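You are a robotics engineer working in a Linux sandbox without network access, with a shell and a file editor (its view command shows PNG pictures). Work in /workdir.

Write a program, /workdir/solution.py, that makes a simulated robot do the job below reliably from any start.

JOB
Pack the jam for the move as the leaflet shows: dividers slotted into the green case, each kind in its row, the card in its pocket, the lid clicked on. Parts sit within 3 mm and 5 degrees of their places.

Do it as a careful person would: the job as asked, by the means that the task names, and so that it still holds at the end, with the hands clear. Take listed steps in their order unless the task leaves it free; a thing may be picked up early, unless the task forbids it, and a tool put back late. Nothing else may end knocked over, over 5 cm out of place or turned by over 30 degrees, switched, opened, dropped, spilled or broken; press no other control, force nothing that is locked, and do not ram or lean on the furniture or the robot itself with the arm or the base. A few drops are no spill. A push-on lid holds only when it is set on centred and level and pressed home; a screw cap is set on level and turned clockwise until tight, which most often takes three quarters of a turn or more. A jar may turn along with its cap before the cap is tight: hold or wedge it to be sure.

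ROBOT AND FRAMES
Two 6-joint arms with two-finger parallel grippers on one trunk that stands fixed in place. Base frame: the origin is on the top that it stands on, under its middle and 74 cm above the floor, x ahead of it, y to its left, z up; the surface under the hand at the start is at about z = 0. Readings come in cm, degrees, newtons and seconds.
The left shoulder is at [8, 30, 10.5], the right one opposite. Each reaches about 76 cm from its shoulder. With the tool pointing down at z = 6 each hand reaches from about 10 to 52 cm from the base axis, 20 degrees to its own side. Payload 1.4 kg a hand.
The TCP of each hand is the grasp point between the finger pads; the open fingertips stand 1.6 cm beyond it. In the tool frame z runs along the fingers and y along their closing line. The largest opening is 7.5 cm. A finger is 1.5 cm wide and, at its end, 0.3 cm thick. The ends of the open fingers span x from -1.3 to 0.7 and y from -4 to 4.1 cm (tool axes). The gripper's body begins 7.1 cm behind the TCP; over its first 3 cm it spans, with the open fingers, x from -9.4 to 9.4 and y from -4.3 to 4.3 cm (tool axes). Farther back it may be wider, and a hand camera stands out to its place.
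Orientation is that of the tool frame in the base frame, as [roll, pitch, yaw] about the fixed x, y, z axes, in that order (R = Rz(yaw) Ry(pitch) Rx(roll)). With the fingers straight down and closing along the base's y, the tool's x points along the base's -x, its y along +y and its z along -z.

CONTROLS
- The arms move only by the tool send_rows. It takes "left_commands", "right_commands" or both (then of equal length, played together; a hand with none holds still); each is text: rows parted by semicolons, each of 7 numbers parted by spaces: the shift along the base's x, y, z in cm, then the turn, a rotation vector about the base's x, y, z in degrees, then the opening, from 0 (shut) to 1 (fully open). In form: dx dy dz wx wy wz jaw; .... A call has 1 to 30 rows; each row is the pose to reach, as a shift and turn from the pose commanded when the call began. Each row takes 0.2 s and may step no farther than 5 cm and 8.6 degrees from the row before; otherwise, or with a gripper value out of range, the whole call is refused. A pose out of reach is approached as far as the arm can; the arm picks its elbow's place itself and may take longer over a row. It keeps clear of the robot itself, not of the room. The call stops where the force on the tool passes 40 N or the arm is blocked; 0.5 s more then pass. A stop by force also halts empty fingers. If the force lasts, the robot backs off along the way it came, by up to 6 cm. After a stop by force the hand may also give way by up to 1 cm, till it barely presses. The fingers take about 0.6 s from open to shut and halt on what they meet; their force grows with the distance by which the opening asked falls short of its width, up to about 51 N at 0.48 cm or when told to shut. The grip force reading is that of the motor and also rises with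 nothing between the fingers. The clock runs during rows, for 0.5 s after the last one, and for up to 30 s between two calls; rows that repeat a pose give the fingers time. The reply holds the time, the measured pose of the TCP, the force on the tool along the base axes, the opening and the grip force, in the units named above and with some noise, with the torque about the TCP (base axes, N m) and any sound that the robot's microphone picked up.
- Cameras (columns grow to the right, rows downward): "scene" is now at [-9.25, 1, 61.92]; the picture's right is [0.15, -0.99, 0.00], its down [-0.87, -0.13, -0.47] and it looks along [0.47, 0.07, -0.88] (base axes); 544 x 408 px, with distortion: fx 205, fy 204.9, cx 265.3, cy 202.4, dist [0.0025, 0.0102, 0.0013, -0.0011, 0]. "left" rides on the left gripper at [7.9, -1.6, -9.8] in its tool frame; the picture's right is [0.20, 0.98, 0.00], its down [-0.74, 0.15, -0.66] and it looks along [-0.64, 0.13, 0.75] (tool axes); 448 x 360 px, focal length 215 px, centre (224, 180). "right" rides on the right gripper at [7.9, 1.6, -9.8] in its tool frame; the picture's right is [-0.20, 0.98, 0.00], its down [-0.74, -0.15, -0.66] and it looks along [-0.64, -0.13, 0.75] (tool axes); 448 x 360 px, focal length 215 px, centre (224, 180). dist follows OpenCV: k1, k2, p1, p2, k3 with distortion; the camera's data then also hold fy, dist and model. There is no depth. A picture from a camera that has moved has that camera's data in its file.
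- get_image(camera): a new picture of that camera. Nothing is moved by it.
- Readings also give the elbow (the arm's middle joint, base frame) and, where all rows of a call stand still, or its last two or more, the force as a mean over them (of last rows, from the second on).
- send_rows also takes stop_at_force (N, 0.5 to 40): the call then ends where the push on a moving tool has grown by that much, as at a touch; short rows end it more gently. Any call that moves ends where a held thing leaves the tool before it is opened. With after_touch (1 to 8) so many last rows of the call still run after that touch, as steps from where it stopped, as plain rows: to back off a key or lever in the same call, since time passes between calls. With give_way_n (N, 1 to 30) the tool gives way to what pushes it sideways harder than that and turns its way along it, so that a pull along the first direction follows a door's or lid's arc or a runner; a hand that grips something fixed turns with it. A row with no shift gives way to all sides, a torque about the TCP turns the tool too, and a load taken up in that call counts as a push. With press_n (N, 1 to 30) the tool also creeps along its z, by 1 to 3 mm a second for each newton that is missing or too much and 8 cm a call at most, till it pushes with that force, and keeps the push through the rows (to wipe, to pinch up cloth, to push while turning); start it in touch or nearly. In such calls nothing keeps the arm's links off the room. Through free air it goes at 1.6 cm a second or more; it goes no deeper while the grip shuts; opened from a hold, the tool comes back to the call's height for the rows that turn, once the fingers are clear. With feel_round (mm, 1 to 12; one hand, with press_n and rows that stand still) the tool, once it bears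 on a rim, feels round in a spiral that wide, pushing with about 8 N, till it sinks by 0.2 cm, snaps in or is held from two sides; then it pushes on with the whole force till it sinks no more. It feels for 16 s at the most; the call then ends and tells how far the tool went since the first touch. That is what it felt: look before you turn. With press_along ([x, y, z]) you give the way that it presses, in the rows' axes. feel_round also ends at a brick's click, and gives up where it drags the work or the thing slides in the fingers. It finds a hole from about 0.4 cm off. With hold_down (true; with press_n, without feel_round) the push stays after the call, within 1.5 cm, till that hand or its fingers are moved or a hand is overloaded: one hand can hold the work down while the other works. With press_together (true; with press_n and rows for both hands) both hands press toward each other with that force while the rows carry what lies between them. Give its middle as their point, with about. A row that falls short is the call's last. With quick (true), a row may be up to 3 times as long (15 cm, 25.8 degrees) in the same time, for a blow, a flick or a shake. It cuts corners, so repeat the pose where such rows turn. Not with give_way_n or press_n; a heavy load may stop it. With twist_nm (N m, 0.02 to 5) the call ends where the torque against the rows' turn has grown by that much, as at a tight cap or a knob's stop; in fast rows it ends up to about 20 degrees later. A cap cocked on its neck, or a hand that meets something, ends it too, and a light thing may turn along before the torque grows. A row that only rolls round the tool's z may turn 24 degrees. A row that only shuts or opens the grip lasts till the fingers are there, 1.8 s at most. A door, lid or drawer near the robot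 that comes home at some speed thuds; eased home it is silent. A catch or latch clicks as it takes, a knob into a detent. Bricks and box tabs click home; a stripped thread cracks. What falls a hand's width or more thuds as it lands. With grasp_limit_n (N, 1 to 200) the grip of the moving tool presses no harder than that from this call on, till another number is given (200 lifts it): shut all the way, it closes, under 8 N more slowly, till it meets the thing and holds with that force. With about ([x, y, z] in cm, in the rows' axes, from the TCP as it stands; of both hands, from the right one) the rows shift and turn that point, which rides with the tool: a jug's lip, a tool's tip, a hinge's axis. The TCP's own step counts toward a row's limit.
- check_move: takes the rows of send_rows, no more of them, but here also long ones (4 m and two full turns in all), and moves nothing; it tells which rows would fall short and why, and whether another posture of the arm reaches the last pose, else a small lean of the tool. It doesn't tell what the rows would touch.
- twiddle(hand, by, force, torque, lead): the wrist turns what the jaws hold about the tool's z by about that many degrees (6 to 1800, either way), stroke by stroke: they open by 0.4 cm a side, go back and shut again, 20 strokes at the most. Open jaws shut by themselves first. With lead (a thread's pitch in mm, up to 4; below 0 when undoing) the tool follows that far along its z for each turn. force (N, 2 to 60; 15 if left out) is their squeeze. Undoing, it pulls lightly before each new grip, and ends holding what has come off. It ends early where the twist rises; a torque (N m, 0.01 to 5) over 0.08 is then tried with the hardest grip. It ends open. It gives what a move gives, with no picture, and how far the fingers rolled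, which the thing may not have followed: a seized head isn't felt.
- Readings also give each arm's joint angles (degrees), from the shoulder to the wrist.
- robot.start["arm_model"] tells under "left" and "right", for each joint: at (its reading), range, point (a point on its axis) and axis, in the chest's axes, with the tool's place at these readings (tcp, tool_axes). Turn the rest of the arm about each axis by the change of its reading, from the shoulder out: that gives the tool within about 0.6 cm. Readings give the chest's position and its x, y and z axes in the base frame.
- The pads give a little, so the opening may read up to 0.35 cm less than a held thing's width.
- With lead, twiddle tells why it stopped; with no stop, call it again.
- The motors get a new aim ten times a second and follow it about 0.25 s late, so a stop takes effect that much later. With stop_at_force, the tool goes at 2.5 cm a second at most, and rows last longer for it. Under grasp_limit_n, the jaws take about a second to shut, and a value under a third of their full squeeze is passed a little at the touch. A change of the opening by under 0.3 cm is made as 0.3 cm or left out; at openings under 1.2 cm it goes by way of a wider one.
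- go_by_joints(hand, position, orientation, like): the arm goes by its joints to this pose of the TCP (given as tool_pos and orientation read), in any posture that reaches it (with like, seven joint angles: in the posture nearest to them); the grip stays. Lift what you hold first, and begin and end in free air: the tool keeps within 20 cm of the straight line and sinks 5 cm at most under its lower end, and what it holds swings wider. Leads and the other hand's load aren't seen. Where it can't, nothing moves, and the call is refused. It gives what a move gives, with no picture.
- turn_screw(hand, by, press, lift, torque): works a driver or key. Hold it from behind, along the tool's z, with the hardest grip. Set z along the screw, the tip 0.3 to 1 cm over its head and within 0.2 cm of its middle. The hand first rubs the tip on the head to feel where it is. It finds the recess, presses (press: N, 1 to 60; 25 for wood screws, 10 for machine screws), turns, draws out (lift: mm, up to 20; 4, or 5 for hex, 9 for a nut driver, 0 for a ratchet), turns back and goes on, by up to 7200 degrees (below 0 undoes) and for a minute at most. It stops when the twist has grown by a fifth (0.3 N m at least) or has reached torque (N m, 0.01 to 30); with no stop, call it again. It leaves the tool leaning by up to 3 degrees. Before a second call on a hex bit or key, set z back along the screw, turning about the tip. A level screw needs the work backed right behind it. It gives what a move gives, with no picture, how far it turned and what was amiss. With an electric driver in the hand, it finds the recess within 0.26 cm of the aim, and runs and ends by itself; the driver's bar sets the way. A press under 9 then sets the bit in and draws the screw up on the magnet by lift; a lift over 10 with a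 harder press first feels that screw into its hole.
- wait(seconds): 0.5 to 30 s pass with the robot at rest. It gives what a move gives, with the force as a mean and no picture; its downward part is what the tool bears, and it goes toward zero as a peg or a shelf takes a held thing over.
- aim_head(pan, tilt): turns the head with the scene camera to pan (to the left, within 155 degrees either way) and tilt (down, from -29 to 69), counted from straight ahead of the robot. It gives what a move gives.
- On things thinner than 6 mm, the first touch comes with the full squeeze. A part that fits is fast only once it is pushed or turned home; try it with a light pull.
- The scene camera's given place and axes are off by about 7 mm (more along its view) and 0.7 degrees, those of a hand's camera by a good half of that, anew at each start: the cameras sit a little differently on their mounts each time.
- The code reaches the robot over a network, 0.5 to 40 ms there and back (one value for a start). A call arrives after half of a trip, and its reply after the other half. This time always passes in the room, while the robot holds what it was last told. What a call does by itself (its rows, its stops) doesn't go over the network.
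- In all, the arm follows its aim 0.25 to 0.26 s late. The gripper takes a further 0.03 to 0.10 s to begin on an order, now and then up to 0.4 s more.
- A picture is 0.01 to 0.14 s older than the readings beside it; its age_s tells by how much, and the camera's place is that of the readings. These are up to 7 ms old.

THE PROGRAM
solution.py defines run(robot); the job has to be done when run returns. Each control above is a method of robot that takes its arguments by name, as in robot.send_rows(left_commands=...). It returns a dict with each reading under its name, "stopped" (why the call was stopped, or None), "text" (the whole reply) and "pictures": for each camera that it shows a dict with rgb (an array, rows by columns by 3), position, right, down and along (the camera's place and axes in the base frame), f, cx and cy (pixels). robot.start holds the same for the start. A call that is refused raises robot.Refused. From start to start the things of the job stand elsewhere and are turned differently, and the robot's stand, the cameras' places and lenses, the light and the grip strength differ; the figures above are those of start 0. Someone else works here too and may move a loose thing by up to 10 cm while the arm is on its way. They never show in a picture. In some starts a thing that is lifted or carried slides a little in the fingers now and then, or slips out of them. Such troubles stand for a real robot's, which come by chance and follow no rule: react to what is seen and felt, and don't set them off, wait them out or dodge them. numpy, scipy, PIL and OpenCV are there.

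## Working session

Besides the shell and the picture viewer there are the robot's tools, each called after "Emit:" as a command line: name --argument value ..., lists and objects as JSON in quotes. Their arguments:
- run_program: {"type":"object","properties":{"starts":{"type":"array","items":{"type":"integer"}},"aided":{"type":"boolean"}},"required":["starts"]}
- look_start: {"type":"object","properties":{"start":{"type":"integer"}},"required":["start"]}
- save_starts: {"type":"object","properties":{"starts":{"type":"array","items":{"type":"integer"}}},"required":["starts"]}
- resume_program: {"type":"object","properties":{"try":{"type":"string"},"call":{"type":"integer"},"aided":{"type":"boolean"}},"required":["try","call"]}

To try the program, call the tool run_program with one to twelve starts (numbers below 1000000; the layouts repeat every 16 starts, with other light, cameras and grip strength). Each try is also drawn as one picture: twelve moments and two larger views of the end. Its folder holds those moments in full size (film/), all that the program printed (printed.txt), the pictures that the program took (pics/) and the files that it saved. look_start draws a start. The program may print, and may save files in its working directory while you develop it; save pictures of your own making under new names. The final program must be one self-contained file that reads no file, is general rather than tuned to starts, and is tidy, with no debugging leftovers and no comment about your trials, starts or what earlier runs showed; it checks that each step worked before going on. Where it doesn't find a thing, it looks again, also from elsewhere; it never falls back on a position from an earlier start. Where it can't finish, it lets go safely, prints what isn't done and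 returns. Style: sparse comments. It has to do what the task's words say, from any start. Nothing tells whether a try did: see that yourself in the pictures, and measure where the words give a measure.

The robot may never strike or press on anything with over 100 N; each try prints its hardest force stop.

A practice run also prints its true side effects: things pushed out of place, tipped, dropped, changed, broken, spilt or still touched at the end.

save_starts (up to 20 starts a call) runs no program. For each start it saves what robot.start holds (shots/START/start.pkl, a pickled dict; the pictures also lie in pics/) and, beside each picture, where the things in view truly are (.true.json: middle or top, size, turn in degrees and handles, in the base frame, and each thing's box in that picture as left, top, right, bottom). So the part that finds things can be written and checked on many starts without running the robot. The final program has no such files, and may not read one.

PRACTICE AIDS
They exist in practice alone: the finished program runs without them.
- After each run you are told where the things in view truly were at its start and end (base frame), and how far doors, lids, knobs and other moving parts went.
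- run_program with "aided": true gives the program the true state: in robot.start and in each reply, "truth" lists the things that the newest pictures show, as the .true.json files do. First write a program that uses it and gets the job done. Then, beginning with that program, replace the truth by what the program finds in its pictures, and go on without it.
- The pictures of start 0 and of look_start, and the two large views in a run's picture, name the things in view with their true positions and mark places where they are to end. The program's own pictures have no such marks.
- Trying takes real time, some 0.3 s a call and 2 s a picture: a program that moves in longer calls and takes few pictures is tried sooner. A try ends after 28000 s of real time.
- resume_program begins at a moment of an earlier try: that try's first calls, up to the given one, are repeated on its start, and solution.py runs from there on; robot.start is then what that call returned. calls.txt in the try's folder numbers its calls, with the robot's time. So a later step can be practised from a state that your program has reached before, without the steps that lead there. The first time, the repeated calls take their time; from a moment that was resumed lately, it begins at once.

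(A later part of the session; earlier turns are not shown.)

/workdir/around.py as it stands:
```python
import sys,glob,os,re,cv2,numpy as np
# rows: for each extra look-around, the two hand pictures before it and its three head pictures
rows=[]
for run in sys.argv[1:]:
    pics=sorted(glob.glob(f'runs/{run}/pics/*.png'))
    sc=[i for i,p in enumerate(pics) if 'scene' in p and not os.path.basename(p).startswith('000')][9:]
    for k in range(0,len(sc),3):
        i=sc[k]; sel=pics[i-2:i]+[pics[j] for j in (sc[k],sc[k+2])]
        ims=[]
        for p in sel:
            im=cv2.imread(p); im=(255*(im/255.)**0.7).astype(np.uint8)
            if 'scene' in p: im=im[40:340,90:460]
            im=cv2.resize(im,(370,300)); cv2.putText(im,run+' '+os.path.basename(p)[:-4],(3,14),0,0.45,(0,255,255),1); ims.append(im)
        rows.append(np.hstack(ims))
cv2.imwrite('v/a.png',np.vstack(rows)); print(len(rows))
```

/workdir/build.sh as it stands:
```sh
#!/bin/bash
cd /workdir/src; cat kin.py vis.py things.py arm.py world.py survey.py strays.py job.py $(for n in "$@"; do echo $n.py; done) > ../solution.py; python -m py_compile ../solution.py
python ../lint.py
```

```bash
cd /workdir; ./build.sh; diff old/solution_063_final.py solution.py; cp solution.py old/solution_066_final.py; cp -r src old/src_066; ls runs | grep -oE 'start[0-9]+' | sort -u | grep -E 'start(15[89]|16[0-9]|197)$'
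```

```text
ATTR? w sum 291
1798,1799c1798,1802
<         start = self.search(pic, thing, thing.T, span, 0.3, range(-6, 7, 3))[1] if span else None
<         fit, accept = self.measure(pic, thing, start=start)
---
>         starts = [self.search(pic, thing, thing.T, span, 0.3, range(-6, 7, 3))[1] if span else None]
>         if span and thing in self.jars:  # Glare on a cap misleads the search along the line of sight.
>             away = (starts[0] - pic.T)[:2, 3]
>             starts += [shift(*away / norm(away) * step) @ starts[0] for step in (-0.7, 0.7, 1.4)]
>         fit, accept = max((self.measure(pic, thing, start=start) for start in starts), key=lambda found: found[0].share)
start165
```

Emit:
run_program --starts '[158,159,160,161,162,163,164,166,167,168,169,197]'

```text
start 158: the program ran to its end; ended at 819 s after 617 calls; force stops 0; side effects: none; picture: runs/066_start158/film.png
truly, at the start (base frame, cm): jam case middle [33.4, 7.0, 2.6], turned -90.0 degrees; white divider middle [34.3, -7.7, 3.0], turned -162.0 degrees; blue divider middle [36.1, -13.4, 3.0], turned -162.0 degrees; white divider middle [35.2, -10.6, 3.0], turned -162.0 degrees; blue divider middle [37.0, -16.3, 3.0], turned -162.0 degrees; fragile card middle [37.9, -19.1, 4.2], turned -162.0 degrees; cherry jam jar middle [9.6, 16.9, 3.4], turned 102.0 degrees; cherry jam jar middle [22.0, 26.7, 3.4], turned -81.0 degrees; cherry jam jar middle [46.9, 32.0, 3.4], turned 24.0 degrees; peach jam jar middle [19.3, 54.4, 3.4], turned -94.0 degrees; peach jam jar middle [38.1, 23.9, 3.4], turned -127.0 degrees; peach jam jar middle [38.4, 43.2, 3.4], turned 165.0 degrees; fig jam jar middle [46.5, 21.5, 3.4], turned 158.0 degrees; fig jam jar middle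 [21.0, 35.7, 3.4], turned -29.0 degrees; clear lid middle [28.2, -35.2, 2.8], turned -96.0 degrees; slotted block middle [36.1, -13.4, 1.1], turned -72.0 degrees
truly, at the end (base frame, cm): jam case middle [33.4, 7.0, 2.6], turned -90.0 degrees; white divider middle [36.9, 7.0, 2.6], turned -90.0 degrees; blue divider middle [34.0, 4.0, 2.6], turned -180.0 degrees; white divider middle [31.0, 7.0, 2.6], turned -90.0 degrees; blue divider middle [34.0, 9.9, 2.6], turned 180.0 degrees; fragile card middle [23.7, 6.9, 3.8], turned -90.0 degrees; cherry jam jar middle [40.0, 1.1, 3.8], turned 56.0 degrees; cherry jam jar middle [39.9, 12.9, 3.8], turned -142.0 degrees; cherry jam jar middle [39.9, 6.9, 3.8], turned -6.0 degrees; peach jam jar middle [34.1, 7.0, 3.8], turned 177.0 degrees; peach jam jar middle [34.0, 1.1, 3.8], turned -156.0 degrees; peach jam jar middle [33.9, 12.9, 3.8], turned 104.0 degrees; fig jam jar middle [28.1, 12.8, 3.8], turned 112.0 degrees; fig jam jar middle [28.1, 1.1, 3.8], turned -121.0 degrees; fig jam jar middle [28.1, 7.0, 3.8], turned -147.0 degrees; clear lid middle [34.0, 7.0, 7.2], turned 90.0 degrees

start 159: the program ran to its end; ended at 998 s after 716 calls; force stops 0; side effects: none; picture: runs/066_start159/film.png
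truly, at the start (base frame, cm): jam case middle [36.0, 2.5, 2.6], turned -105.0 degrees; white divider middle [37.6, -13.8, 3.0], turned 173.0 degrees; blue divider middle [36.9, -19.8, 3.0], turned 173.0 degrees; white divider middle [37.3, -16.8, 3.0], turned 173.0 degrees; blue divider middle [36.5, -22.7, 3.0], turned 173.0 degrees; fragile card middle [36.2, -25.7, 4.2], turned 173.0 degrees; cherry jam jar middle [24.2, 42.5, 3.4], turned 117.0 degrees; cherry jam jar middle [17.5, 2.9, 3.4], turned 113.0 degrees; cherry jam jar middle [37.2, 39.7, 3.4], turned -3.0 degrees; peach jam jar middle [42.6, 19.8, 3.4], turned 165.0 degrees; peach jam jar middle [42.1, 28.3, 3.4], turned 162.0 degrees; peach jam jar middle [38.9, 48.5, 3.4], turned 147.0 degrees; fig jam jar middle [14.4, 17.0, 3.4], turned 89.0 degrees; fig jam jar middle [20.3, 31.6, 3.4], turned 20.0 degrees; fig jam jar middle [29.0, 23.9, 3.4], turned -33.0 degrees; clear lid middle [43.0, -42.2, 2.8], turned -66.0 degrees
truly, at the end (base frame, cm): jam case middle [36.0, 2.5, 2.6], turned -105.0 degrees; white divider middle [39.5, 1.6, 2.6], turned -105.0 degrees; blue divider middle [35.8, -0.5, 2.6], turned 165.0 degrees; white divider middle [33.8, 3.1, 2.6], turned -105.0 degrees; blue divider middle [37.5, 5.1, 2.6], turned -15.0 degrees; fragile card middle [26.7, 5.0, 3.8], turned -105.0 degrees; cherry jam jar middle [43.9, 6.4, 3.8], turned 56.0 degrees; cherry jam jar middle [40.7, -5.0, 3.8], turned 81.0 degrees; cherry jam jar middle [42.3, 0.9, 3.8], turned -79.0 degrees; peach jam jar middle [36.7, 2.3, 3.8], turned 134.0 degrees; peach jam jar middle [35.1, -3.4, 3.8], turned -52.0 degrees; peach jam jar middle [38.2, 8.0, 3.8], turned 71.0 degrees; fig jam jar middle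 [32.4, 9.7, 3.8], turned 58.0 degrees; fig jam jar middle [29.4, -1.7, 3.8], turned -77.0 degrees; fig jam jar middle [31.0, 3.9, 3.8], turned -64.0 degrees; clear lid middle [36.6, 2.3, 7.2], turned 75.0 degrees

start 160: the program ran to its end; ended at 739 s after 553 calls; force stops 0; side effects: none; picture: runs/066_start160/film.png
truly, at the start (base frame, cm): jam case middle [27.1, 15.1, 2.6], turned -90.0 degrees; white divider middle [36.7, -4.5, 3.0], turned 155.0 degrees; blue divider middle [34.2, -9.9, 3.0], turned 155.0 degrees; white divider middle [35.4, -7.2, 3.0], turned 155.0 degrees; blue divider middle [32.9, -12.7, 3.0], turned 155.0 degrees; fragile card middle [31.6, -15.4, 4.2], turned 155.0 degrees; cherry jam jar middle [24.1, 32.4, 3.4], turned -98.0 degrees; cherry jam jar middle [43.3, 37.4, 3.4], turned 53.0 degrees; peach jam jar middle [34.2, 34.0, 3.4], turned -115.0 degrees; peach jam jar middle [14.2, 47.1, 3.4], turned -55.0 degrees; peach jam jar middle [34.7, 46.8, 3.4], turned -75.0 degrees; fig jam jar middle [0.3, 18.0, 3.4], turned -115.0 degrees; fig jam jar middle [25.7, 54.9, 3.4], turned 25.0 degrees; fig jam jar middle [10.9, 9.5, 3.4], turned -38.0 degrees; clear lid middle [27.7, -33.6, 2.8], turned -169.0 degrees; slotted block middle [34.2, -9.9, 1.1], turned -115.0 degrees
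truly, at the end (base frame, cm): jam case middle [27.1, 15.1, 2.6], turned -90.0 degrees; white divider middle [30.6, 15.1, 2.6], turned 90.0 degrees; blue divider middle [27.6, 12.1, 2.6], turned -180.0 degrees; white divider middle [24.7, 15.1, 2.6], turned 90.0 degrees; blue divider middle [27.6, 18.0, 2.6], turned -180.0 degrees; fragile card middle [17.4, 15.1, 3.8], turned -90.0 degrees; cherry jam jar middle [33.5, 21.0, 3.8], turned -159.0 degrees; cherry jam jar middle [33.6, 15.1, 3.8], turned 93.0 degrees; cherry jam jar middle [33.7, 9.2, 3.8], turned -7.0 degrees; peach jam jar middle [27.7, 15.1, 3.8], turned -160.0 degrees; peach jam jar middle [27.7, 21.0, 3.8], turned 169.0 degrees; peach jam jar middle [27.7, 9.3, 3.8], turned -149.0 degrees; fig jam jar middle [21.8, 20.9, 3.8], turned 64.0 degrees; fig jam jar middle [21.8, 15.1, 3.8], turned -65.0 degrees; fig jam jar middle [21.8, 9.2, 3.8], turned -8.0 degrees; clear lid middle [27.7, 15.1, 7.2], turned -90.0 degrees

start 161: the program ran to its end; ended at 1024 s after 743 calls; force stops 0; side effects: none; picture: runs/066_start161/film.png
truly, at the start (base frame, cm): jam case middle [35.5, -16.2, 2.6], turned -90.0 degrees; white divider middle [28.3, -30.8, 3.0], turned -178.0 degrees; blue divider middle [28.5, -36.8, 3.0], turned -178.0 degrees; white divider middle [28.4, -33.8, 3.0], turned -178.0 degrees; blue divider middle [28.6, -39.8, 3.0], turned -178.0 degrees; fragile card middle [28.7, -42.8, 4.2], turned -178.0 degrees; cherry jam jar middle [38.1, -0.1, 3.4], turned -13.0 degrees; cherry jam jar middle [18.0, -21.1, 3.4], turned 46.0 degrees; cherry jam jar middle [29.0, 7.3, 3.4], turned 109.0 degrees; peach jam jar middle [43.3, 15.8, 3.4], turned -120.0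 degrees; peach jam jar middle [21.5, 30.2, 3.4], turned -65.0 degrees; peach jam jar middle [8.3, 12.3, 3.4], turned -13.0 degrees; fig jam jar middle [46.0, 5.5, 3.4], turned -18.0 degrees; fig jam jar middle [58.1, 12.4, 3.4], turned 179.0 degrees; fig jam jar middle [20.6, -13.1, 3.4], turned -95.0 degrees; clear lid middle [37.4, -62.9, 2.8], turned 140.0 degrees
truly, at the end (base frame, cm): jam case middle [35.5, -16.2, 2.6], turned -90.0 degrees; white divider middle [39.0, -16.2, 2.6], turned -90.0 degrees; blue divider middle [36.1, -19.1, 2.6], turned 180.0 degrees; white divider middle [33.2, -16.2, 2.6], turned -90.0 degrees; blue divider middle [36.1, -13.3, 2.6], turned -180.0 degrees; fragile card middle [25.9, -16.1, 3.8], turned -90.0 degrees; cherry jam jar middle [41.9, -10.4, 3.8], turned -14.0 degrees; cherry jam jar middle [42.0, -22.1, 3.8], turned 45.0 degrees; cherry jam jar middle [42.0, -16.2, 3.8], turned 75.0 degrees; peach jam jar middle [36.1, -10.3, 3.8], turned -136.0 degrees; peach jam jar middle [36.0, -22.2, 3.8], turned 158.0 degrees; peach jam jar middle [36.1, -16.3, 3.8], turned -29.0 degrees; fig jam jar middle [30.2, -10.4, 3.8], turned -34.0 degrees; fig jam jar middle [30.1, -22.1, 3.8], turned 146.0 degrees; fig jam jar middle [30.2, -16.3, 3.8], turned -95.0 degrees; clear lid middle [36.1, -16.2, 7.2], turned -90.0 degrees

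start 162: the program ran to its end; ended at 871 s after 636 calls; force stops 0; side effects: none; picture: runs/066_start162/film.png
truly, at the start (base frame, cm): jam case middle [37.5, -16.7, 2.6], turned 13.0 degrees; white divider middle [34.5, -33.7, 3.0], turned -166.0 degrees; blue divider middle [36.0, -39.5, 3.0], turned -166.0 degrees; white divider middle [35.3, -36.6, 3.0], turned -166.0 degrees; blue divider middle [36.8, -42.4, 3.0], turned -166.0 degrees; fragile card middle [37.5, -45.3, 4.2], turned -166.0 degrees; cherry jam jar middle [21.6, 24.3, 3.4], turned 51.0 degrees; cherry jam jar middle [18.8, -10.5, 3.4], turned -86.0 degrees; cherry jam jar middle [35.5, 7.9, 3.4], turned -13.0 degrees; peach jam jar middle [8.7, 5.9, 3.4], turned 17.0 degrees; peach jam jar middle [59.4, 9.5, 3.4], turned -24.0 degrees; peach jam jar middle [18.1, 0.9, 3.4], turned -10.0 degrees; fig jam jar middle [37.1, -0.2, 3.4], turned -88.0 degrees; fig jam jar middle [30.7, 31.1, 3.4], turned 121.0 degrees; fig jam jar middle [38.9, 17.2, 3.4], turned 42.0 degrees; clear lid middle [33.6, -62.6, 2.8], turned 9.0 degrees
truly, at the end (base frame, cm): jam case middle [37.6, -16.7, 2.6], turned 13.0 degrees; white divider middle [36.7, -13.3, 2.6], turned -167.0 degrees; blue divider middle [40.3, -15.5, 2.6], turned -77.0 degrees; white divider middle [38.1, -19.0, 2.6], turned -167.0 degrees; blue divider middle [34.6, -16.9, 2.6], turned -77.0 degrees; fragile card middle [39.8, -26.0, 3.8], turned -167.0 degrees; cherry jam jar middle [41.7, -9.1, 3.8], turned 3.0 degrees; cherry jam jar middle [30.3, -11.8, 3.8], turned -101.0 degrees; cherry jam jar middle [36.2, -10.5, 3.8], turned -15.0 degrees; peach jam jar middle [37.4, -16.2, 3.8], turned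 -14.0 degrees; peach jam jar middle [43.0, -14.8, 3.8], turned -100.0 degrees; peach jam jar middle [31.5, -17.5, 3.8], turned -41.0 degrees; fig jam jar middle [33.0, -23.3, 3.8], turned -125.0 degrees; fig jam jar middle [38.7, -21.8, 3.8], turned 1.0 degrees; fig jam jar middle [44.4, -20.6, 3.8], turned -4.0 degrees; clear lid middle [37.4, -16.1, 7.2], turned 13.0 degrees

start 163: the program ran to its end; ended at 866 s after 632 calls; force stops 0; side effects: none; picture: runs/066_start163/film.png
truly, at the start (base frame, cm): jam case middle [35.4, -3.4, 2.6], turned 89.0 degrees; white divider middle [39.4, -20.6, 3.0], turned 176.0 degrees; blue divider middle [39.1, -26.6, 3.0], turned 176.0 degrees; white divider middle [39.2, -23.6, 3.0], turned 176.0 degrees; blue divider middle [38.9, -29.6, 3.0], turned 176.0 degrees; fragile card middle [38.7, -32.6, 4.2], turned 176.0 degrees; cherry jam jar middle [25.6, 34.2, 3.4], turned 83.0 degrees; cherry jam jar middle [33.6, 11.9, 3.4], turned 15.0 degrees; cherry jam jar middle [38.1, 36.8, 3.4], turned -149.0 degrees; peach jam jar middle [28.5, 24.7, 3.4], turned 140.0 degrees; peach jam jar middle [54.7, 18.9, 3.4], turned -16.0 degrees; peach jam jar middle [51.0, 36.2, 3.4], turned -102.0 degrees; fig jam jar middle [43.4, 12.2, 3.4], turned 139.0 degrees; fig jam jar middle [17.4, -18.1, 3.4], turned 58.0 degrees; fig jam jar middle [5.8, 8.4, 3.4], turned 96.0 degrees; clear lid middle [34.4, -52.2, 2.8], turned 47.0 degrees
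truly, at the end (base frame, cm): jam case middle [35.4, -3.4, 2.6], turned 89.0 degrees; white divider middle [31.8, -3.3, 2.6], turned -91.0 degrees; blue divider middle [34.8, -0.5, 2.6], turned 179.0 degrees; white divider middle [37.7, -3.4, 2.6], turned -91.0 degrees; blue divider middle [34.7, -6.4, 2.6], turned 179.0 degrees; fragile card middle [45.1, -3.6, 3.8], turned -91.0 degrees; cherry jam jar middle [28.9, 2.6, 3.8], turned 21.0 degrees; cherry jam jar middle [28.8, -9.2, 3.8], turned 12.0 degrees; cherry jam jar middle [28.8, -3.3, 3.8], turned 164.0 degrees; peach jam jar middle [34.8, 2.6, 3.8], turned 108.0 degrees; peach jam jar middle [34.7, -9.2, 3.8], turned -33.0 degrees; peach jam jar middle [34.7, -3.3, 3.8], turned -149.0 degrees; fig jam jar middle [40.6, 2.4, 3.8], turned 122.0 degrees; fig jam jar middle [40.5, -9.4, 3.8], turned 86.0 degrees; fig jam jar middle [40.6, -3.5, 3.8], turned 168.0 degrees; clear lid middle [34.8, -3.4, 7.2], turned 89.0 degrees

start 164: the program ran to its end; ended at 841 s after 646 calls; force stops 0; side effects: none; picture: runs/066_start164/film.png
truly, at the start (base frame, cm): jam case middle [36.6, -21.4, 2.6], turned -82.0 degrees; white divider middle [27.6, -35.6, 3.0], turned -178.0 degrees; blue divider middle [27.8, -41.6, 3.0], turned -178.0 degrees; white divider middle [27.7, -38.6, 3.0], turned -178.0 degrees; blue divider middle [27.9, -44.6, 3.0], turned -178.0 degrees; fragile card middle [28.0, -47.6, 4.2], turned -178.0 degrees; cherry jam jar middle [16.0, 2.6, 3.4], turned 96.0 degrees; cherry jam jar middle [24.9, -2.3, 3.4], turned -9.0 degrees; cherry jam jar middle [46.3, -5.6, 3.4], turned -121.0 degrees; peach jam jar middle [9.3, 11.7, 3.4], turned 85.0 degrees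; peach jam jar middle [18.5, -17.7, 3.4], turned 131.0 degrees; peach jam jar middle [35.2, -4.4, 3.4], turned 62.0 degrees; fig jam jar middle [41.2, 10.9, 3.4], turned -87.0 degrees; fig jam jar middle [54.5, 15.2, 3.4], turned -18.0 degrees; fig jam jar middle [28.1, 5.3, 3.4], turned 110.0 degrees; clear lid middle [31.8, -65.1, 2.8], turned -72.0 degrees
truly, at the end (base frame, cm): jam case middle [36.6, -21.4, 2.6], turned -82.0 degrees; blue divider middle [37.7, -24.3, 2.6], turned -173.0 degrees; white divider middle [34.3, -21.7, 2.6], turned -82.0 degrees; blue divider middle [36.8, -18.4, 2.6], turned -173.0 degrees; fragile card middle [27.1, -22.7, 3.8], turned -82.0 degrees; cherry jam jar middle [43.0, -20.5, 3.8], turned 28.0 degrees; cherry jam jar middle [42.2, -14.7, 3.8], turned -16.0 degrees; cherry jam jar middle [43.8, -26.3, 3.8], turned -144.0 degrees; peach jam jar middle [38.0, -27.2, 3.8], turned 18.0 degrees; peach jam jar middle [36.4, -15.4, 3.8], turned 138.0 degrees; peach jam jar middle [37.2, -21.3, 3.8], turned 39.0 degrees; fig jam jar middle [30.6, -16.3, 3.8], turned -80.0 degrees; fig jam jar middle [32.1, -27.9, 3.8], turned -145.0 degrees; fig jam jar middle [31.3, -22.0, 3.8], turned 72.0 degrees; clear lid middle [37.2, -21.3, 7.2], turned 98.0 degrees; slotted block middle [27.8, -41.5, 1.1], turned -88.0 degrees

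start 166: the program ran to its end; ended at 753 s after 573 calls; force stops 0; side effects: none; picture: runs/066_start166/film.png
truly, at the start (base frame, cm): jam case middle [21.6, 2.7, 2.6], turned -1.0 degrees; white divider middle [31.2, -12.9, 3.0], turned 158.0 degrees; blue divider middle [28.9, -18.4, 3.0], turned 158.0 degrees; white divider middle [30.0, -15.6, 3.0], turned 158.0 degrees; blue divider middle [27.7, -21.2, 3.0], turned 158.0 degrees; fragile card middle [26.6, -24.0, 4.2], turned 158.0 degrees; cherry jam jar middle [53.7, 48.6, 3.4], turned 113.0 degrees; cherry jam jar middle [30.9, 23.9, 3.4], turned 53.0 degrees; cherry jam jar middle [37.6, -2.5, 3.4], turned 7.0 degrees; peach jam jar middle [16.1, 47.3, 3.4], turned 14.0 degrees; peach jam jar middle [35.8, 11.4, 3.4], turned -11.0 degrees; peach jam jar middle [24.5, 47.5, 3.4], turned -55.0 degrees; fig jam jar middle [45.8, 14.1, 3.4], turned -169.0 degrees; fig jam jar middle [16.1, 23.0, 3.4], turned -130.0 degrees; fig jam jar middle [42.3, 34.7, 3.4], turned 3.0 degrees; clear lid middle [39.6, -44.9, 2.8], turned 150.0 degrees
truly, at the end (base frame, cm): jam case middle [21.6, 2.7, 2.6], turned -1.0 degrees; white divider middle [21.6, 6.2, 2.6], turned 179.0 degrees; blue divider middle [24.6, 3.2, 2.6], turned -91.0 degrees; white divider middle [21.6, 0.3, 2.6], turned 179.0 degrees; blue divider middle [18.7, 3.2, 2.6], turned -91.0 degrees; fragile card middle [21.5, -7.0, 3.8], turned 180.0 degrees; cherry jam jar middle [15.9, 9.3, 3.8], turned 38.0 degrees; cherry jam jar middle [21.7, 9.2, 3.8], turned 9.0 degrees; cherry jam jar middle [27.5, 9.2, 3.8], turned 8.0 degrees; peach jam jar middle [27.7, 3.2, 3.8], turned -120.0 degrees; peach jam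 jar middle [15.7, 3.5, 3.8], turned -24.0 degrees; peach jam jar middle [21.6, 3.3, 3.8], turned -144.0 degrees; fig jam jar middle [27.4, -2.7, 3.8], turned 162.0 degrees; fig jam jar middle [15.8, -2.5, 3.8], turned 95.0 degrees; fig jam jar middle [21.4, -2.6, 3.8], turned -71.0 degrees; clear lid middle [21.6, 3.3, 7.2], turned 179.0 degrees

start 167: the program ran to its end; ended at 977 s after 705 calls; force stops 0; side effects: none; picture: runs/066_start167/film.png
truly, at the start (base frame, cm): jam case middle [31.5, -19.3, 2.6], turned -88.0 degrees; white divider middle [33.2, -32.8, 3.0], turned -175.0 degrees; blue divider middle [33.7, -38.7, 3.0], turned -175.0 degrees; white divider middle [33.4, -35.7, 3.0], turned -175.0 degrees; blue divider middle [33.9, -41.7, 3.0], turned -175.0 degrees; fragile card middle [34.2, -44.7, 4.2], turned -175.0 degrees; cherry jam jar middle [39.0, 10.3, 3.4], turned 112.0 degrees; cherry jam jar middle [12.0, -8.1, 3.4], turned 155.0 degrees; cherry jam jar middle [62.6, 11.9, 3.4], turned 97.0 degrees; peach jam jar middle [30.0, 15.2, 3.4], turned 51.0 degrees; peach jam jar middle [14.9, 11.1, 3.4], turned 98.0 degrees; peach jam jar middle [52.2, 20.7, 3.4], turned -149.0 degrees; fig jam jar middle [23.4, 4.2, 3.4], turned -37.0 degrees; fig jam jar middle [43.2, -0.1, 3.4], turned -113.0 degrees; fig jam jar middle [39.5, 22.6, 3.4], turned -47.0 degrees; clear lid middle [15.6, -56.3, 2.8], turned -5.0 degrees
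truly, at the end (base frame, cm): jam case middle [31.5, -19.3, 2.6], turned -88.0 degrees; white divider middle [35.0, -19.2, 2.6], turned -88.0 degrees; blue divider middle [32.1, -22.2, 2.6], turned -178.0 degrees; white divider middle [29.1, -19.4, 2.6], turned -88.0 degrees; blue divider middle [31.9, -16.3, 2.6], turned -178.0 degrees; fragile card middle [21.9, -19.6, 3.8], turned -88.0 degrees; cherry jam jar middle [37.8, -13.2, 3.8], turned 114.0 degrees; cherry jam jar middle [37.9, -19.0, 3.8], turned 98.0 degrees; cherry jam jar middle [38.1, -24.9, 3.8], turned -6.0 degrees; peach jam jar middle [31.8, -13.4, 3.8], turned 38.0 degrees; peach jam jar middle [32.0, -19.3, 3.8], turned 40.0 degrees; peach jam jar middle [32.2, -25.1, 3.8], turned 109.0 degrees; fig jam jar middle [26.0, -19.5, 3.8], turned -65.0 degrees; fig jam jar middle [25.9, -13.6, 3.8], turned -111.0 degrees; fig jam jar middle [26.2, -25.4, 3.8], turned -154.0 degrees; clear lid middle [32.1, -19.3, 7.2], turned 92.0 degrees

start 168: the program ran to its end; ended at 894 s after 653 calls; force stops 0; side effects: none; picture: runs/066_start168/film.png
truly, at the start (base frame, cm): jam case middle [33.5, -8.2, 2.6], turned -91.0 degrees; white divider middle [30.6, -22.4, 3.0], turned 175.0 degrees; blue divider middle [30.1, -28.3, 3.0], turned 175.0 degrees; white divider middle [30.3, -25.4, 3.0], turned 175.0 degrees; blue divider middle [29.8, -31.3, 3.0], turned 175.0 degrees; fragile card middle [29.6, -34.3, 4.2], turned 175.0 degrees; cherry jam jar middle [35.5, 17.4, 3.4], turned 116.0 degrees; cherry jam jar middle [56.5, 13.6, 3.4], turned 75.0 degrees; cherry jam jar middle [44.8, 25.9, 3.4], turned 110.0 degrees; peach jam jar middle [49.8, 36.1, 3.4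], turned -23.0 degrees; peach jam jar middle [27.9, 17.5, 3.4], turned 5.0 degrees; peach jam jar middle [32.9, 29.8, 3.4], turned 142.0 degrees; fig jam jar middle [18.8, 21.1, 3.4], turned 33.0 degrees; fig jam jar middle [15.8, -1.0, 3.4], turned -81.0 degrees; fig jam jar middle [20.4, 11.3, 3.4], turned 154.0 degrees; clear lid middle [36.7, -52.7, 2.8], turned -138.0 degrees
truly, at the end (base frame, cm): jam case middle [35.4, -1.9, 2.6], turned -91.0 degrees; white divider middle [38.9, -1.9, 2.6], turned -91.0 degrees; blue divider middle [35.9, -4.8, 2.6], turned 179.0 degrees; white divider middle [33.0, -1.8, 2.6], turned -91.0 degrees; blue divider middle [36.0, 1.1, 2.6], turned 180.0 degrees; fragile card middle [25.8, -1.6, 3.8], turned -91.0 degrees; cherry jam jar middle [41.9, 4.0, 3.8], turned 86.0 degrees; cherry jam jar middle [41.7, -7.8, 3.8], turned 89.0 degrees; cherry jam jar middle [41.9, -1.8, 3.8], turned 65.0 degrees; peach jam jar middle [35.8, -7.7, 3.8], turned -83.0 degrees; peach jam jar middle [36.0, -1.7, 3.8], turned -11.0 degrees; peach jam jar middle [36.1, 4.1, 3.8], turned 96.0 degrees; fig jam jar middle [30.1, -1.8, 3.8], turned -13.0 degrees; fig jam jar middle [30.0, -7.8, 3.8], turned -111.0 degrees; fig jam jar middle [30.1, 4.1, 3.8], turned 154.0 degrees; clear lid middle [36.0, -1.9, 7.2], turned -91.0 degrees

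start 169: the program ran to its end; ended at 953 s after 702 calls; force stops 0; side effects: none; picture: runs/066_start169/film.png
truly, at the start (base frame, cm): jam case middle [36.2, 22.2, 2.6], turned -179.0 degrees; white divider middle [32.3, 6.7, 3.0], turned 179.0 degrees; blue divider middle [32.2, 0.7, 3.0], turned 179.0 degrees; white divider middle [32.3, 3.7, 3.0], turned 179.0 degrees; blue divider middle [32.2, -2.3, 3.0], turned 179.0 degrees; fragile card middle [32.1, -5.3, 4.2], turned 179.0 degrees; cherry jam jar middle [6.7, 51.1, 3.4], turned -83.0 degrees; cherry jam jar middle [21.9, 49.2, 3.4], turned -166.0 degrees; cherry jam jar middle [29.2, 38.7, 3.4], turned 117.0 degrees; peach jam jar middle [19.8, 61.2, 3.4], turned 120.0 degrees; peach jam jar middle [21.6, 24.6, 3.4], turned -96.0 degrees; peach jam jar middle [52.2, 51.1, 3.4], turned 56.0 degrees; fig jam jar middle [41.7, 39.2, 3.4], turned -94.0 degrees; fig jam jar middle [34.6, 47.5, 3.4], turned 158.0 degrees; fig jam jar middle [33.0, 57.9, 3.4], turned -118.0 degrees; clear lid middle [44.7, -22.8, 2.8], turned -47.0 degrees
truly, at the end (base frame, cm): jam case middle [36.2, 22.2, 2.6], turned -179.0 degrees; white divider middle [36.2, 18.7, 2.6], turned -179.0 degrees; blue divider middle [33.2, 21.6, 2.6], turned 91.0 degrees; white divider middle [36.1, 24.6, 2.6], turned -179.0 degrees; blue divider middle [39.1, 21.7, 2.6], turned 91.0 degrees; fragile card middle [35.9, 31.8, 3.8], turned -179.0 degrees; cherry jam jar middle [30.5, 15.6, 3.8], turned 144.0 degrees; cherry jam jar middle [36.2, 15.7, 3.8], turned 106.0 degrees; cherry jam jar middle [42.2, 15.9, 3.8], turned 43.0 degrees; peach jam jar middle [30.2, 21.6, 3.8], turned 13.0 degrees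; peach jam jar middle [36.0, 21.7, 3.8], turned -154.0 degrees; peach jam jar middle [42.0, 21.8, 3.8], turned -17.0 degrees; fig jam jar middle [42.0, 27.5, 3.8], turned -62.0 degrees; fig jam jar middle [30.0, 27.4, 3.8], turned 86.0 degrees; fig jam jar middle [35.9, 27.5, 3.8], turned -116.0 degrees; clear lid middle [36.2, 21.6, 7.2], turned -179.0 degrees

start 197: the program ran to its end; ended at 745 s after 559 calls; force stops 0; side effects: none; picture: runs/066_start197/film.png
truly, at the start (base frame, cm): jam case middle [24.5, -16.1, 2.6], turned -72.0 degrees; white divider middle [31.9, -34.1, 3.0], turned 170.0 degrees; blue divider middle [30.9, -40.0, 3.0], turned 170.0 degrees; white divider middle [31.4, -37.0, 3.0], turned 170.0 degrees; blue divider middle [30.4, -42.9, 3.0], turned 170.0 degrees; cherry jam jar middle [38.6, 30.6, 3.4], turned 168.0 degrees; cherry jam jar middle [35.4, 9.0, 3.4], turned 51.0 degrees; cherry jam jar middle [48.1, 17.7, 3.4], turned -122.0 degrees; peach jam jar middle [9.0, 11.8, 3.4], turned 18.0 degrees; peach jam jar middle [32.9, 1.1, 3.4], turned -75.0 degrees; peach jam jar middle [34.3, 21.9, 3.4], turned 45.0 degrees; fig jam jar middle [44.4, -1.5, 3.4], turned 108.0 degrees; fig jam jar middle [44.7, -24.3, 3.4], turned 134.0 degrees; fig jam jar middle [44.8, -11.4, 3.4], turned 54.0 degrees; clear lid middle [34.8, -63.2, 2.8], turned 178.0 degrees; slotted block middle [30.9, -40.0, 1.1], turned -100.0 degrees
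truly, at the end (base frame, cm): jam case middle [24.5, -16.1, 2.6], turned -72.0 degrees; white divider middle [27.9, -15.0, 2.6], turned -73.0 degrees; blue divider middle [25.9, -18.7, 2.6], turned -163.0 degrees; white divider middle [22.3, -16.8, 2.6], turned -73.0 degrees; blue divider middle [24.2, -13.1, 2.6], turned -162.0 degrees; fragile card middle [15.3, -19.0, 3.8], turned -72.0 degrees; cherry jam jar middle [29.0, -8.5, 3.8], turned 113.0 degrees; cherry jam jar middle [32.4, -19.7, 3.8], turned 11.0 degrees; cherry jam jar middle [30.7, -14.1, 3.8], turned -162.0 degrees; peach jam jar middle [26.8, -21.5, 3.8], turned -51.0 degrees; peach jam jar middle [25.1, -15.9, 3.8], turned -100.0 degrees; peach jam jar middle [23.3, -10.2, 3.8], turned -10.0 degrees; fig jam jar middle [21.1, -23.3, 3.8], turned 127.0 degrees; fig jam jar middle [19.4, -17.8, 3.8], turned 168.0 degrees; fig jam jar middle [17.6, -12.0, 3.8], turned 89.0 degrees; clear lid middle [25.0, -15.9, 7.2], turned -72.0 degrees
```

```bash
cd /workdir; cmp solution.py old/solution_066_final.py && echo same; cat > ends/066.txt <<'EOF'
158: jam [33.4,7.0,2.6], turned -90; white [36.9,7.0,2.6], turned -90; blue [34.0,4.0,2.6], turned -180; white [31.0,7.0,2.6], turned -90; blue [34.0,9.9,2.6], turned 180; fragile [23.7,6.9,3.8], turned -90; cherry [40.0,1.1,3.8]; cherry [39.9,12.9,3.8]; cherry [39.9,6.9,3.8]; peach [34.1,7.0,3.8]; peach [34.0,1.1,3.8]; peach [33.9,12.9,3.8]; fig [28.1,12.8,3.8]; fig [28.1,1.1,3.8]; fig [28.1,7.0,3.8]; clear [34.0,7.0,7.2], turned 90
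159: jam [36.0,2.5,2.6], turned -105; white [39.5,1.6,2.6], turned -105; blue [35.8,-0.5,2.6], turned 165; white [33.8,3.1,2.6], turned -105; blue [37.5,5.1,2.6], turned -15; fragile [26.7,5.0,3.8], turned -105; cherry [43.9,6.4,3.8]; cherry [40.7,-5.0,3.8]; cherry [42.3,0.9,3.8]; peach [36.7,2.3,3.8]; peach [35.1,-3.4,3.8]; peach [38.2,8.0,3.8]; fig [32.4,9.7,3.8]; fig [29.4,-1.7,3.8]; fig [31.0,3.9,3.8]; clear [36.6,2.3,7.2], turned 75
160: jam [27.1,15.1,2.6], turned -90; white [30.6,15.1,2.6], turned 90; blue [27.6,12.1,2.6], turned -180; white [24.7,15.1,2.6], turned 90; blue [27.6,18.0,2.6], turned -180; fragile [17.4,15.1,3.8], turned -90; cherry [33.5,21.0,3.8]; cherry [33.6,15.1,3.8]; cherry [33.7,9.2,3.8]; peach [27.7,15.1,3.8]; peach [27.7,21.0,3.8]; peach [27.7,9.3,3.8]; fig [21.8,20.9,3.8]; fig [21.8,15.1,3.8]; fig [21.8,9.2,3.8]; clear [27.7,15.1,7.2], turned -90
161: jam [35.5,-16.2,2.6], turned -90; white [39.0,-16.2,2.6], turned -90; blue [36.1,-19.1,2.6], turned 180; white [33.2,-16.2,2.6], turned -90; blue [36.1,-13.3,2.6], turned -180; fragile [25.9,-16.1,3.8], turned -90; cherry [41.9,-10.4,3.8]; cherry [42.0,-22.1,3.8]; cherry [42.0,-16.2,3.8]; peach [36.1,-10.3,3.8]; peach [36.0,-22.2,3.8]; peach [36.1,-16.3,3.8]; fig [30.2,-10.4,3.8]; fig [30.1,-22.1,3.8]; fig [30.2,-16.3,3.8]; clear [36.1,-16.2,7.2], turned -90
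162: jam [37.6,-16.7,2.6], turned 13; white [36.7,-13.3,2.6], turned -167; blue [40.3,-15.5,2.6], turned -77; white [38.1,-19.0,2.6], turned -167; blue [34.6,-16.9,2.6], turned -77; fragile [39.8,-26.0,3.8], turned -167; cherry [41.7,-9.1,3.8]; cherry [30.3,-11.8,3.8]; cherry [36.2,-10.5,3.8]; peach [37.4,-16.2,3.8]; peach [43.0,-14.8,3.8]; peach [31.5,-17.5,3.8]; fig [33.0,-23.3,3.8]; fig [38.7,-21.8,3.8]; fig [44.4,-20.6,3.8]; clear [37.4,-16.1,7.2], turned 13
163: jam [35.4,-3.4,2.6], turned 89; white [31.8,-3.3,2.6], turned -91; blue [34.8,-0.5,2.6], turned 179; white [37.7,-3.4,2.6], turned -91; blue [34.7,-6.4,2.6], turned 179; fragile [45.1,-3.6,3.8], turned -91; cherry [28.9,2.6,3.8]; cherry [28.8,-9.2,3.8]; cherry [28.8,-3.3,3.8]; peach [34.8,2.6,3.8]; peach [34.7,-9.2,3.8]; peach [34.7,-3.3,3.8]; fig [40.6,2.4,3.8]; fig [40.5,-9.4,3.8]; fig [40.6,-3.5,3.8]; clear [34.8,-3.4,7.2], turned 89
164: jam [36.6,-21.4,2.6], turned -82; blue [37.7,-24.3,2.6], turned -173; white [34.3,-21.7,2.6], turned -82; blue [36.8,-18.4,2.6], turned -173; fragile [27.1,-22.7,3.8], turned -82; cherry [43.0,-20.5,3.8]; cherry [42.2,-14.7,3.8]; cherry [43.8,-26.3,3.8]; peach [38.0,-27.2,3.8]; peach [36.4,-15.4,3.8]; peach [37.2,-21.3,3.8]; fig [30.6,-16.3,3.8]; fig [32.1,-27.9,3.8]; fig [31.3,-22.0,3.8]; clear [37.2,-21.3,7.2], turned 98
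166: jam [21.6,2.7,2.6], turned -1; white [21.6,6.2,2.6], turned 179; blue [24.6,3.2,2.6], turned -91; white [21.6,0.3,2.6], turned 179; blue [18.7,3.2,2.6], turned -91; fragile [21.5,-7.0,3.8], turned 180; cherry [15.9,9.3,3.8]; cherry [21.7,9.2,3.8]; cherry [27.5,9.2,3.8]; peach [27.7,3.2,3.8]; peach [15.7,3.5,3.8]; peach [21.6,3.3,3.8]; fig [27.4,-2.7,3.8]; fig [15.8,-2.5,3.8]; fig [21.4,-2.6,3.8]; clear [21.6,3.3,7.2], turned 179
167: jam [31.5,-19.3,2.6], turned -88; white [35.0,-19.2,2.6], turned -88; blue [32.1,-22.2,2.6], turned -178; white [29.1,-19.4,2.6], turned -88; blue [31.9,-16.3,2.6], turned -178; fragile [21.9,-19.6,3.8], turned -88; cherry [37.8,-13.2,3.8]; cherry [37.9,-19.0,3.8]; cherry [38.1,-24.9,3.8]; peach [31.8,-13.4,3.8]; peach [32.0,-19.3,3.8]; peach [32.2,-25.1,3.8]; fig [26.0,-19.5,3.8]; fig [25.9,-13.6,3.8]; fig [26.2,-25.4,3.8]; clear [32.1,-19.3,7.2], turned 92
168: jam [35.4,-1.9,2.6], turned -91; white [38.9,-1.9,2.6], turned -91; blue [35.9,-4.8,2.6], turned 179; white [33.0,-1.8,2.6], turned -91; blue [36.0,1.1,2.6], turned 180; fragile [25.8,-1.6,3.8], turned -91; cherry [41.9,4.0,3.8]; cherry [41.7,-7.8,3.8]; cherry [41.9,-1.8,3.8]; peach [35.8,-7.7,3.8]; peach [36.0,-1.7,3.8]; peach [36.1,4.1,3.8]; fig [30.1,-1.8,3.8]; fig [30.0,-7.8,3.8]; fig [30.1,4.1,3.8]; clear [36.0,-1.9,7.2], turned -91
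169: jam [36.2,22.2,2.6], turned -179; white [36.2,18.7,2.6], turned -179; blue [33.2,21.6,2.6], turned 91; white [36.1,24.6,2.6], turned -179; blue [39.1,21.7,2.6], turned 91; fragile [35.9,31.8,3.8], turned -179; cherry [30.5,15.6,3.8]; cherry [36.2,15.7,3.8]; cherry [42.2,15.9,3.8]; peach [30.2,21.6,3.8]; peach [36.0,21.7,3.8]; peach [42.0,21.8,3.8]; fig [42.0,27.5,3.8]; fig [30.0,27.4,3.8]; fig [35.9,27.5,3.8]; clear [36.2,21.6,7.2], turned -179
197: jam [24.5,-16.1,2.6], turned -72; white [27.9,-15.0,2.6], turned -73; blue [25.9,-18.7,2.6], turned -163; white [22.3,-16.8,2.6], turned -73; blue [24.2,-13.1,2.6], turned -162; fragile [15.3,-19.0,3.8], turned -72; cherry [29.0,-8.5,3.8]; cherry [32.4,-19.7,3.8]; cherry [30.7,-14.1,3.8]; peach [26.8,-21.5,3.8]; peach [25.1,-15.9,3.8]; peach [23.3,-10.2,3.8]; fig [21.1,-23.3,3.8]; fig [19.4,-17.8,3.8]; fig [17.6,-12.0,3.8]; clear [25.0,-15.9,7.2], turned -72
EOF
python score.py ends/066.txt; for d in runs/066_*; do echo $d scene=$(ls $d/pics | grep -c 'scene.*png') printed=$(wc -c < $d/printed.txt); done
python - <<'EOF'
import glob,os,cv2,numpy as np
P=sorted(glob.glob('runs/066_start164/pics/*.png'))[-16:]
ims=[]
for p in P:
    im=cv2.resize(cv2.imread(p),(400,320)); im=(255*(im/255.)**0.7).astype(np.uint8); cv2.putText(im,os.path.basename(p)[:-4],(3,14),0,0.5,(0,255,255),1); ims.append(im)
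cv2.imwrite('v/b164.png',np.vstack([np.hstack(ims[i:i+4]) for i in range(0,12,4)]))
EOF
python around.py $(cd runs; ls -d 066_*)
```

```text
same
158 sites 15 worst peach 0.10 turn 0.2 | 5 3 6 3 5 8 2 10 10 3 8 6 5 4 2
159 sites 15 worst fig 0.17 turn 0.4 | 7 5 2 11 5 4 8 15 7 5 1 17 11 6 3
160 sites 15 worst cherry 0.14 turn 0.1 | 1 8 0 7 3 4 5 14 5 6 11 11 5 4 5
161 sites 15 worst cherry 0.14 turn 0.2 | 5 5 5 5 10 14 3 2 2 13 10 12 8 12 0
162 sites 15 worst cherry 0.18 turn 0.4 | 4 5 1 10 13 11 3 18 6 15 17 6 11 15 4
163 sites 15 worst fig 0.14 turn 0.1 | 4 6 4 6 9 4 4 5 10 10 10 14 6 5 5
164 sites 14 worst fig 0.14 turn 0.8 | 10 2 2 6 7 7 9 4 8 3 4 10 14 3
166 sites 15 worst peach 0.17 turn 0.7 | 7 4 3 11 1 11 3 14 17 16 4 6 15 16 4
167 sites 15 worst fig 0.15 turn 0.1 | 2 6 2 6 12 5 10 9 6 5 9 15 6 15 5
168 sites 15 worst peach 0.16 turn 0.9 | 3 3 3 2 14 9 10 15 10 16 7 4 14 8 5
169 sites 15 worst peach 0.18 turn 0.3 | 4 4 3 2 10 10 10 4 13 18 7 17 13 13 4
197 sites 15 worst fig 0.13 turn 0.5 | 4 4 7 4 5 10 7 3 3 5 7 9 13 6 5
runs/066_start158 scene=10 printed=0
runs/066_start159 scene=16 printed=0
runs/066_start160 scene=10 printed=0
runs/066_start161 scene=19 printed=0
runs/066_start162 scene=19 printed=0
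runs/066_start163 scene=10 printed=0
runs/066_start164 scene=13 printed=0
runs/066_start166 scene=10 printed=0
runs/066_start167 scene=25 printed=0
runs/066_start168 scene=16 printed=0
runs/066_start169 scene=16 printed=0
runs/066_start197 scene=10 printed=0
18
```

View /workdir/v/b164.png

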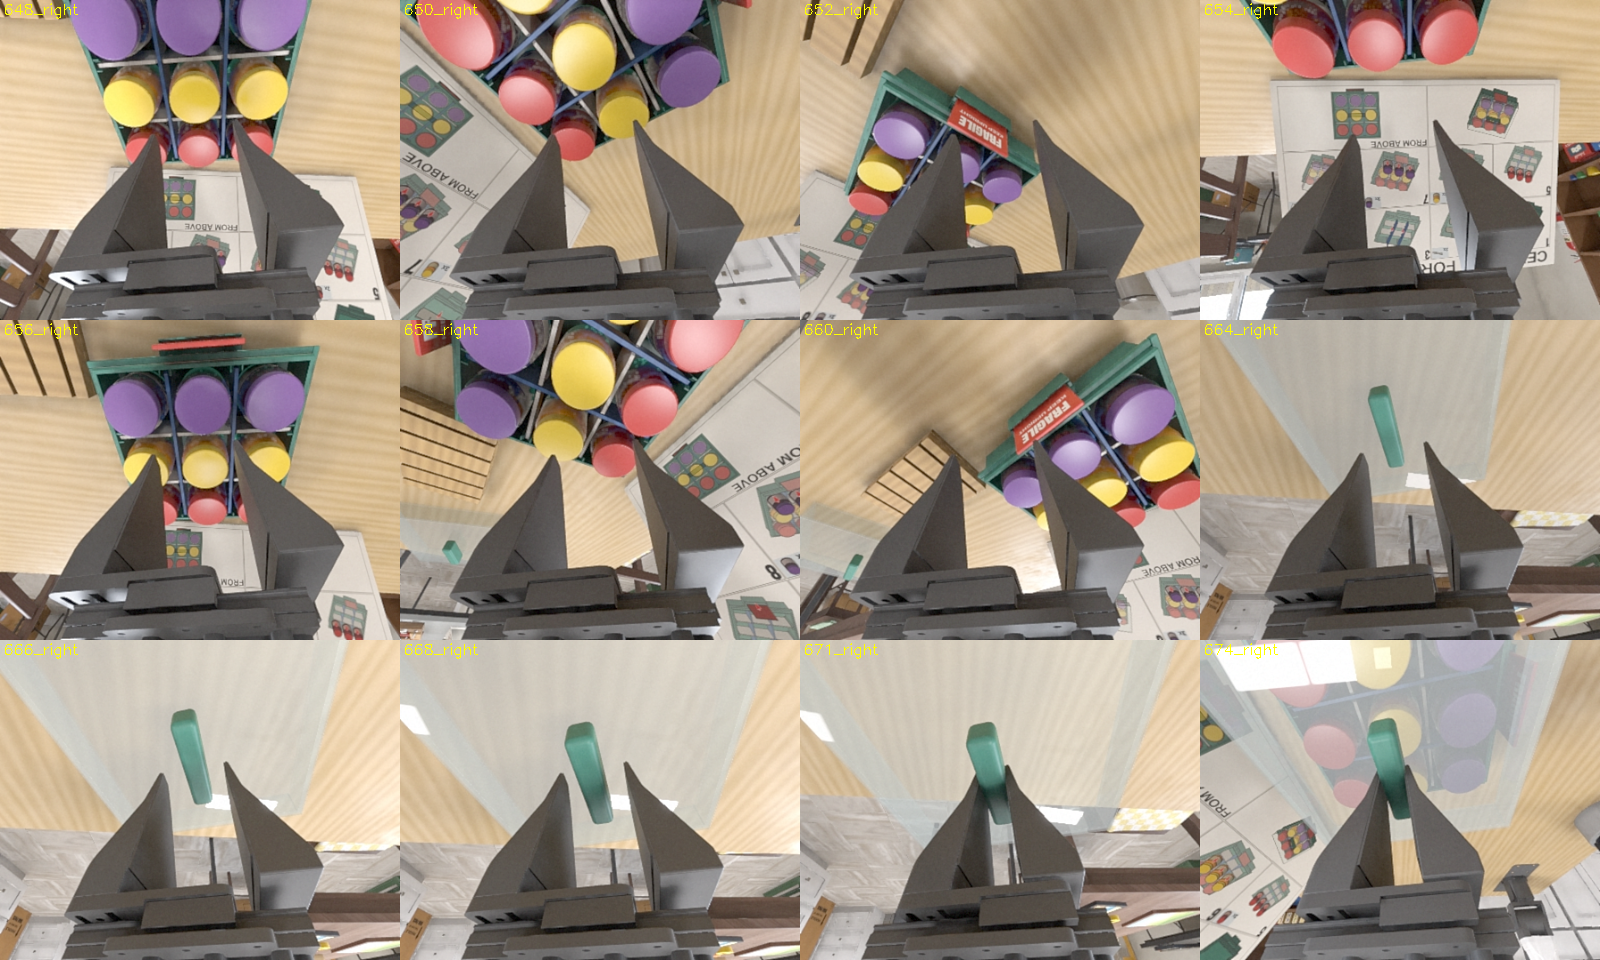

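```bash
cd /workdir; python - <<'EOF'
import cv2,numpy as np,glob,os
im=cv2.imread('v/a.png'); R=[im[i*300:(i+1)*300] for i in range(18)]
R=[cv2.resize(np.hstack([r[:,:740],r[:,1110:]]),None,fx=.8,fy=.8,interpolation=cv2.INTER_AREA) for r in R]
cv2.imwrite('v/c1.png',np.hstack([np.vstack(R[:5]),np.vstack(R[5:10])])); cv2.imwrite('v/c2.png',np.hstack([np.vstack(R[10:14]),np.vstack(R[14:18])]))
EOF
```

```text
(no output)
```

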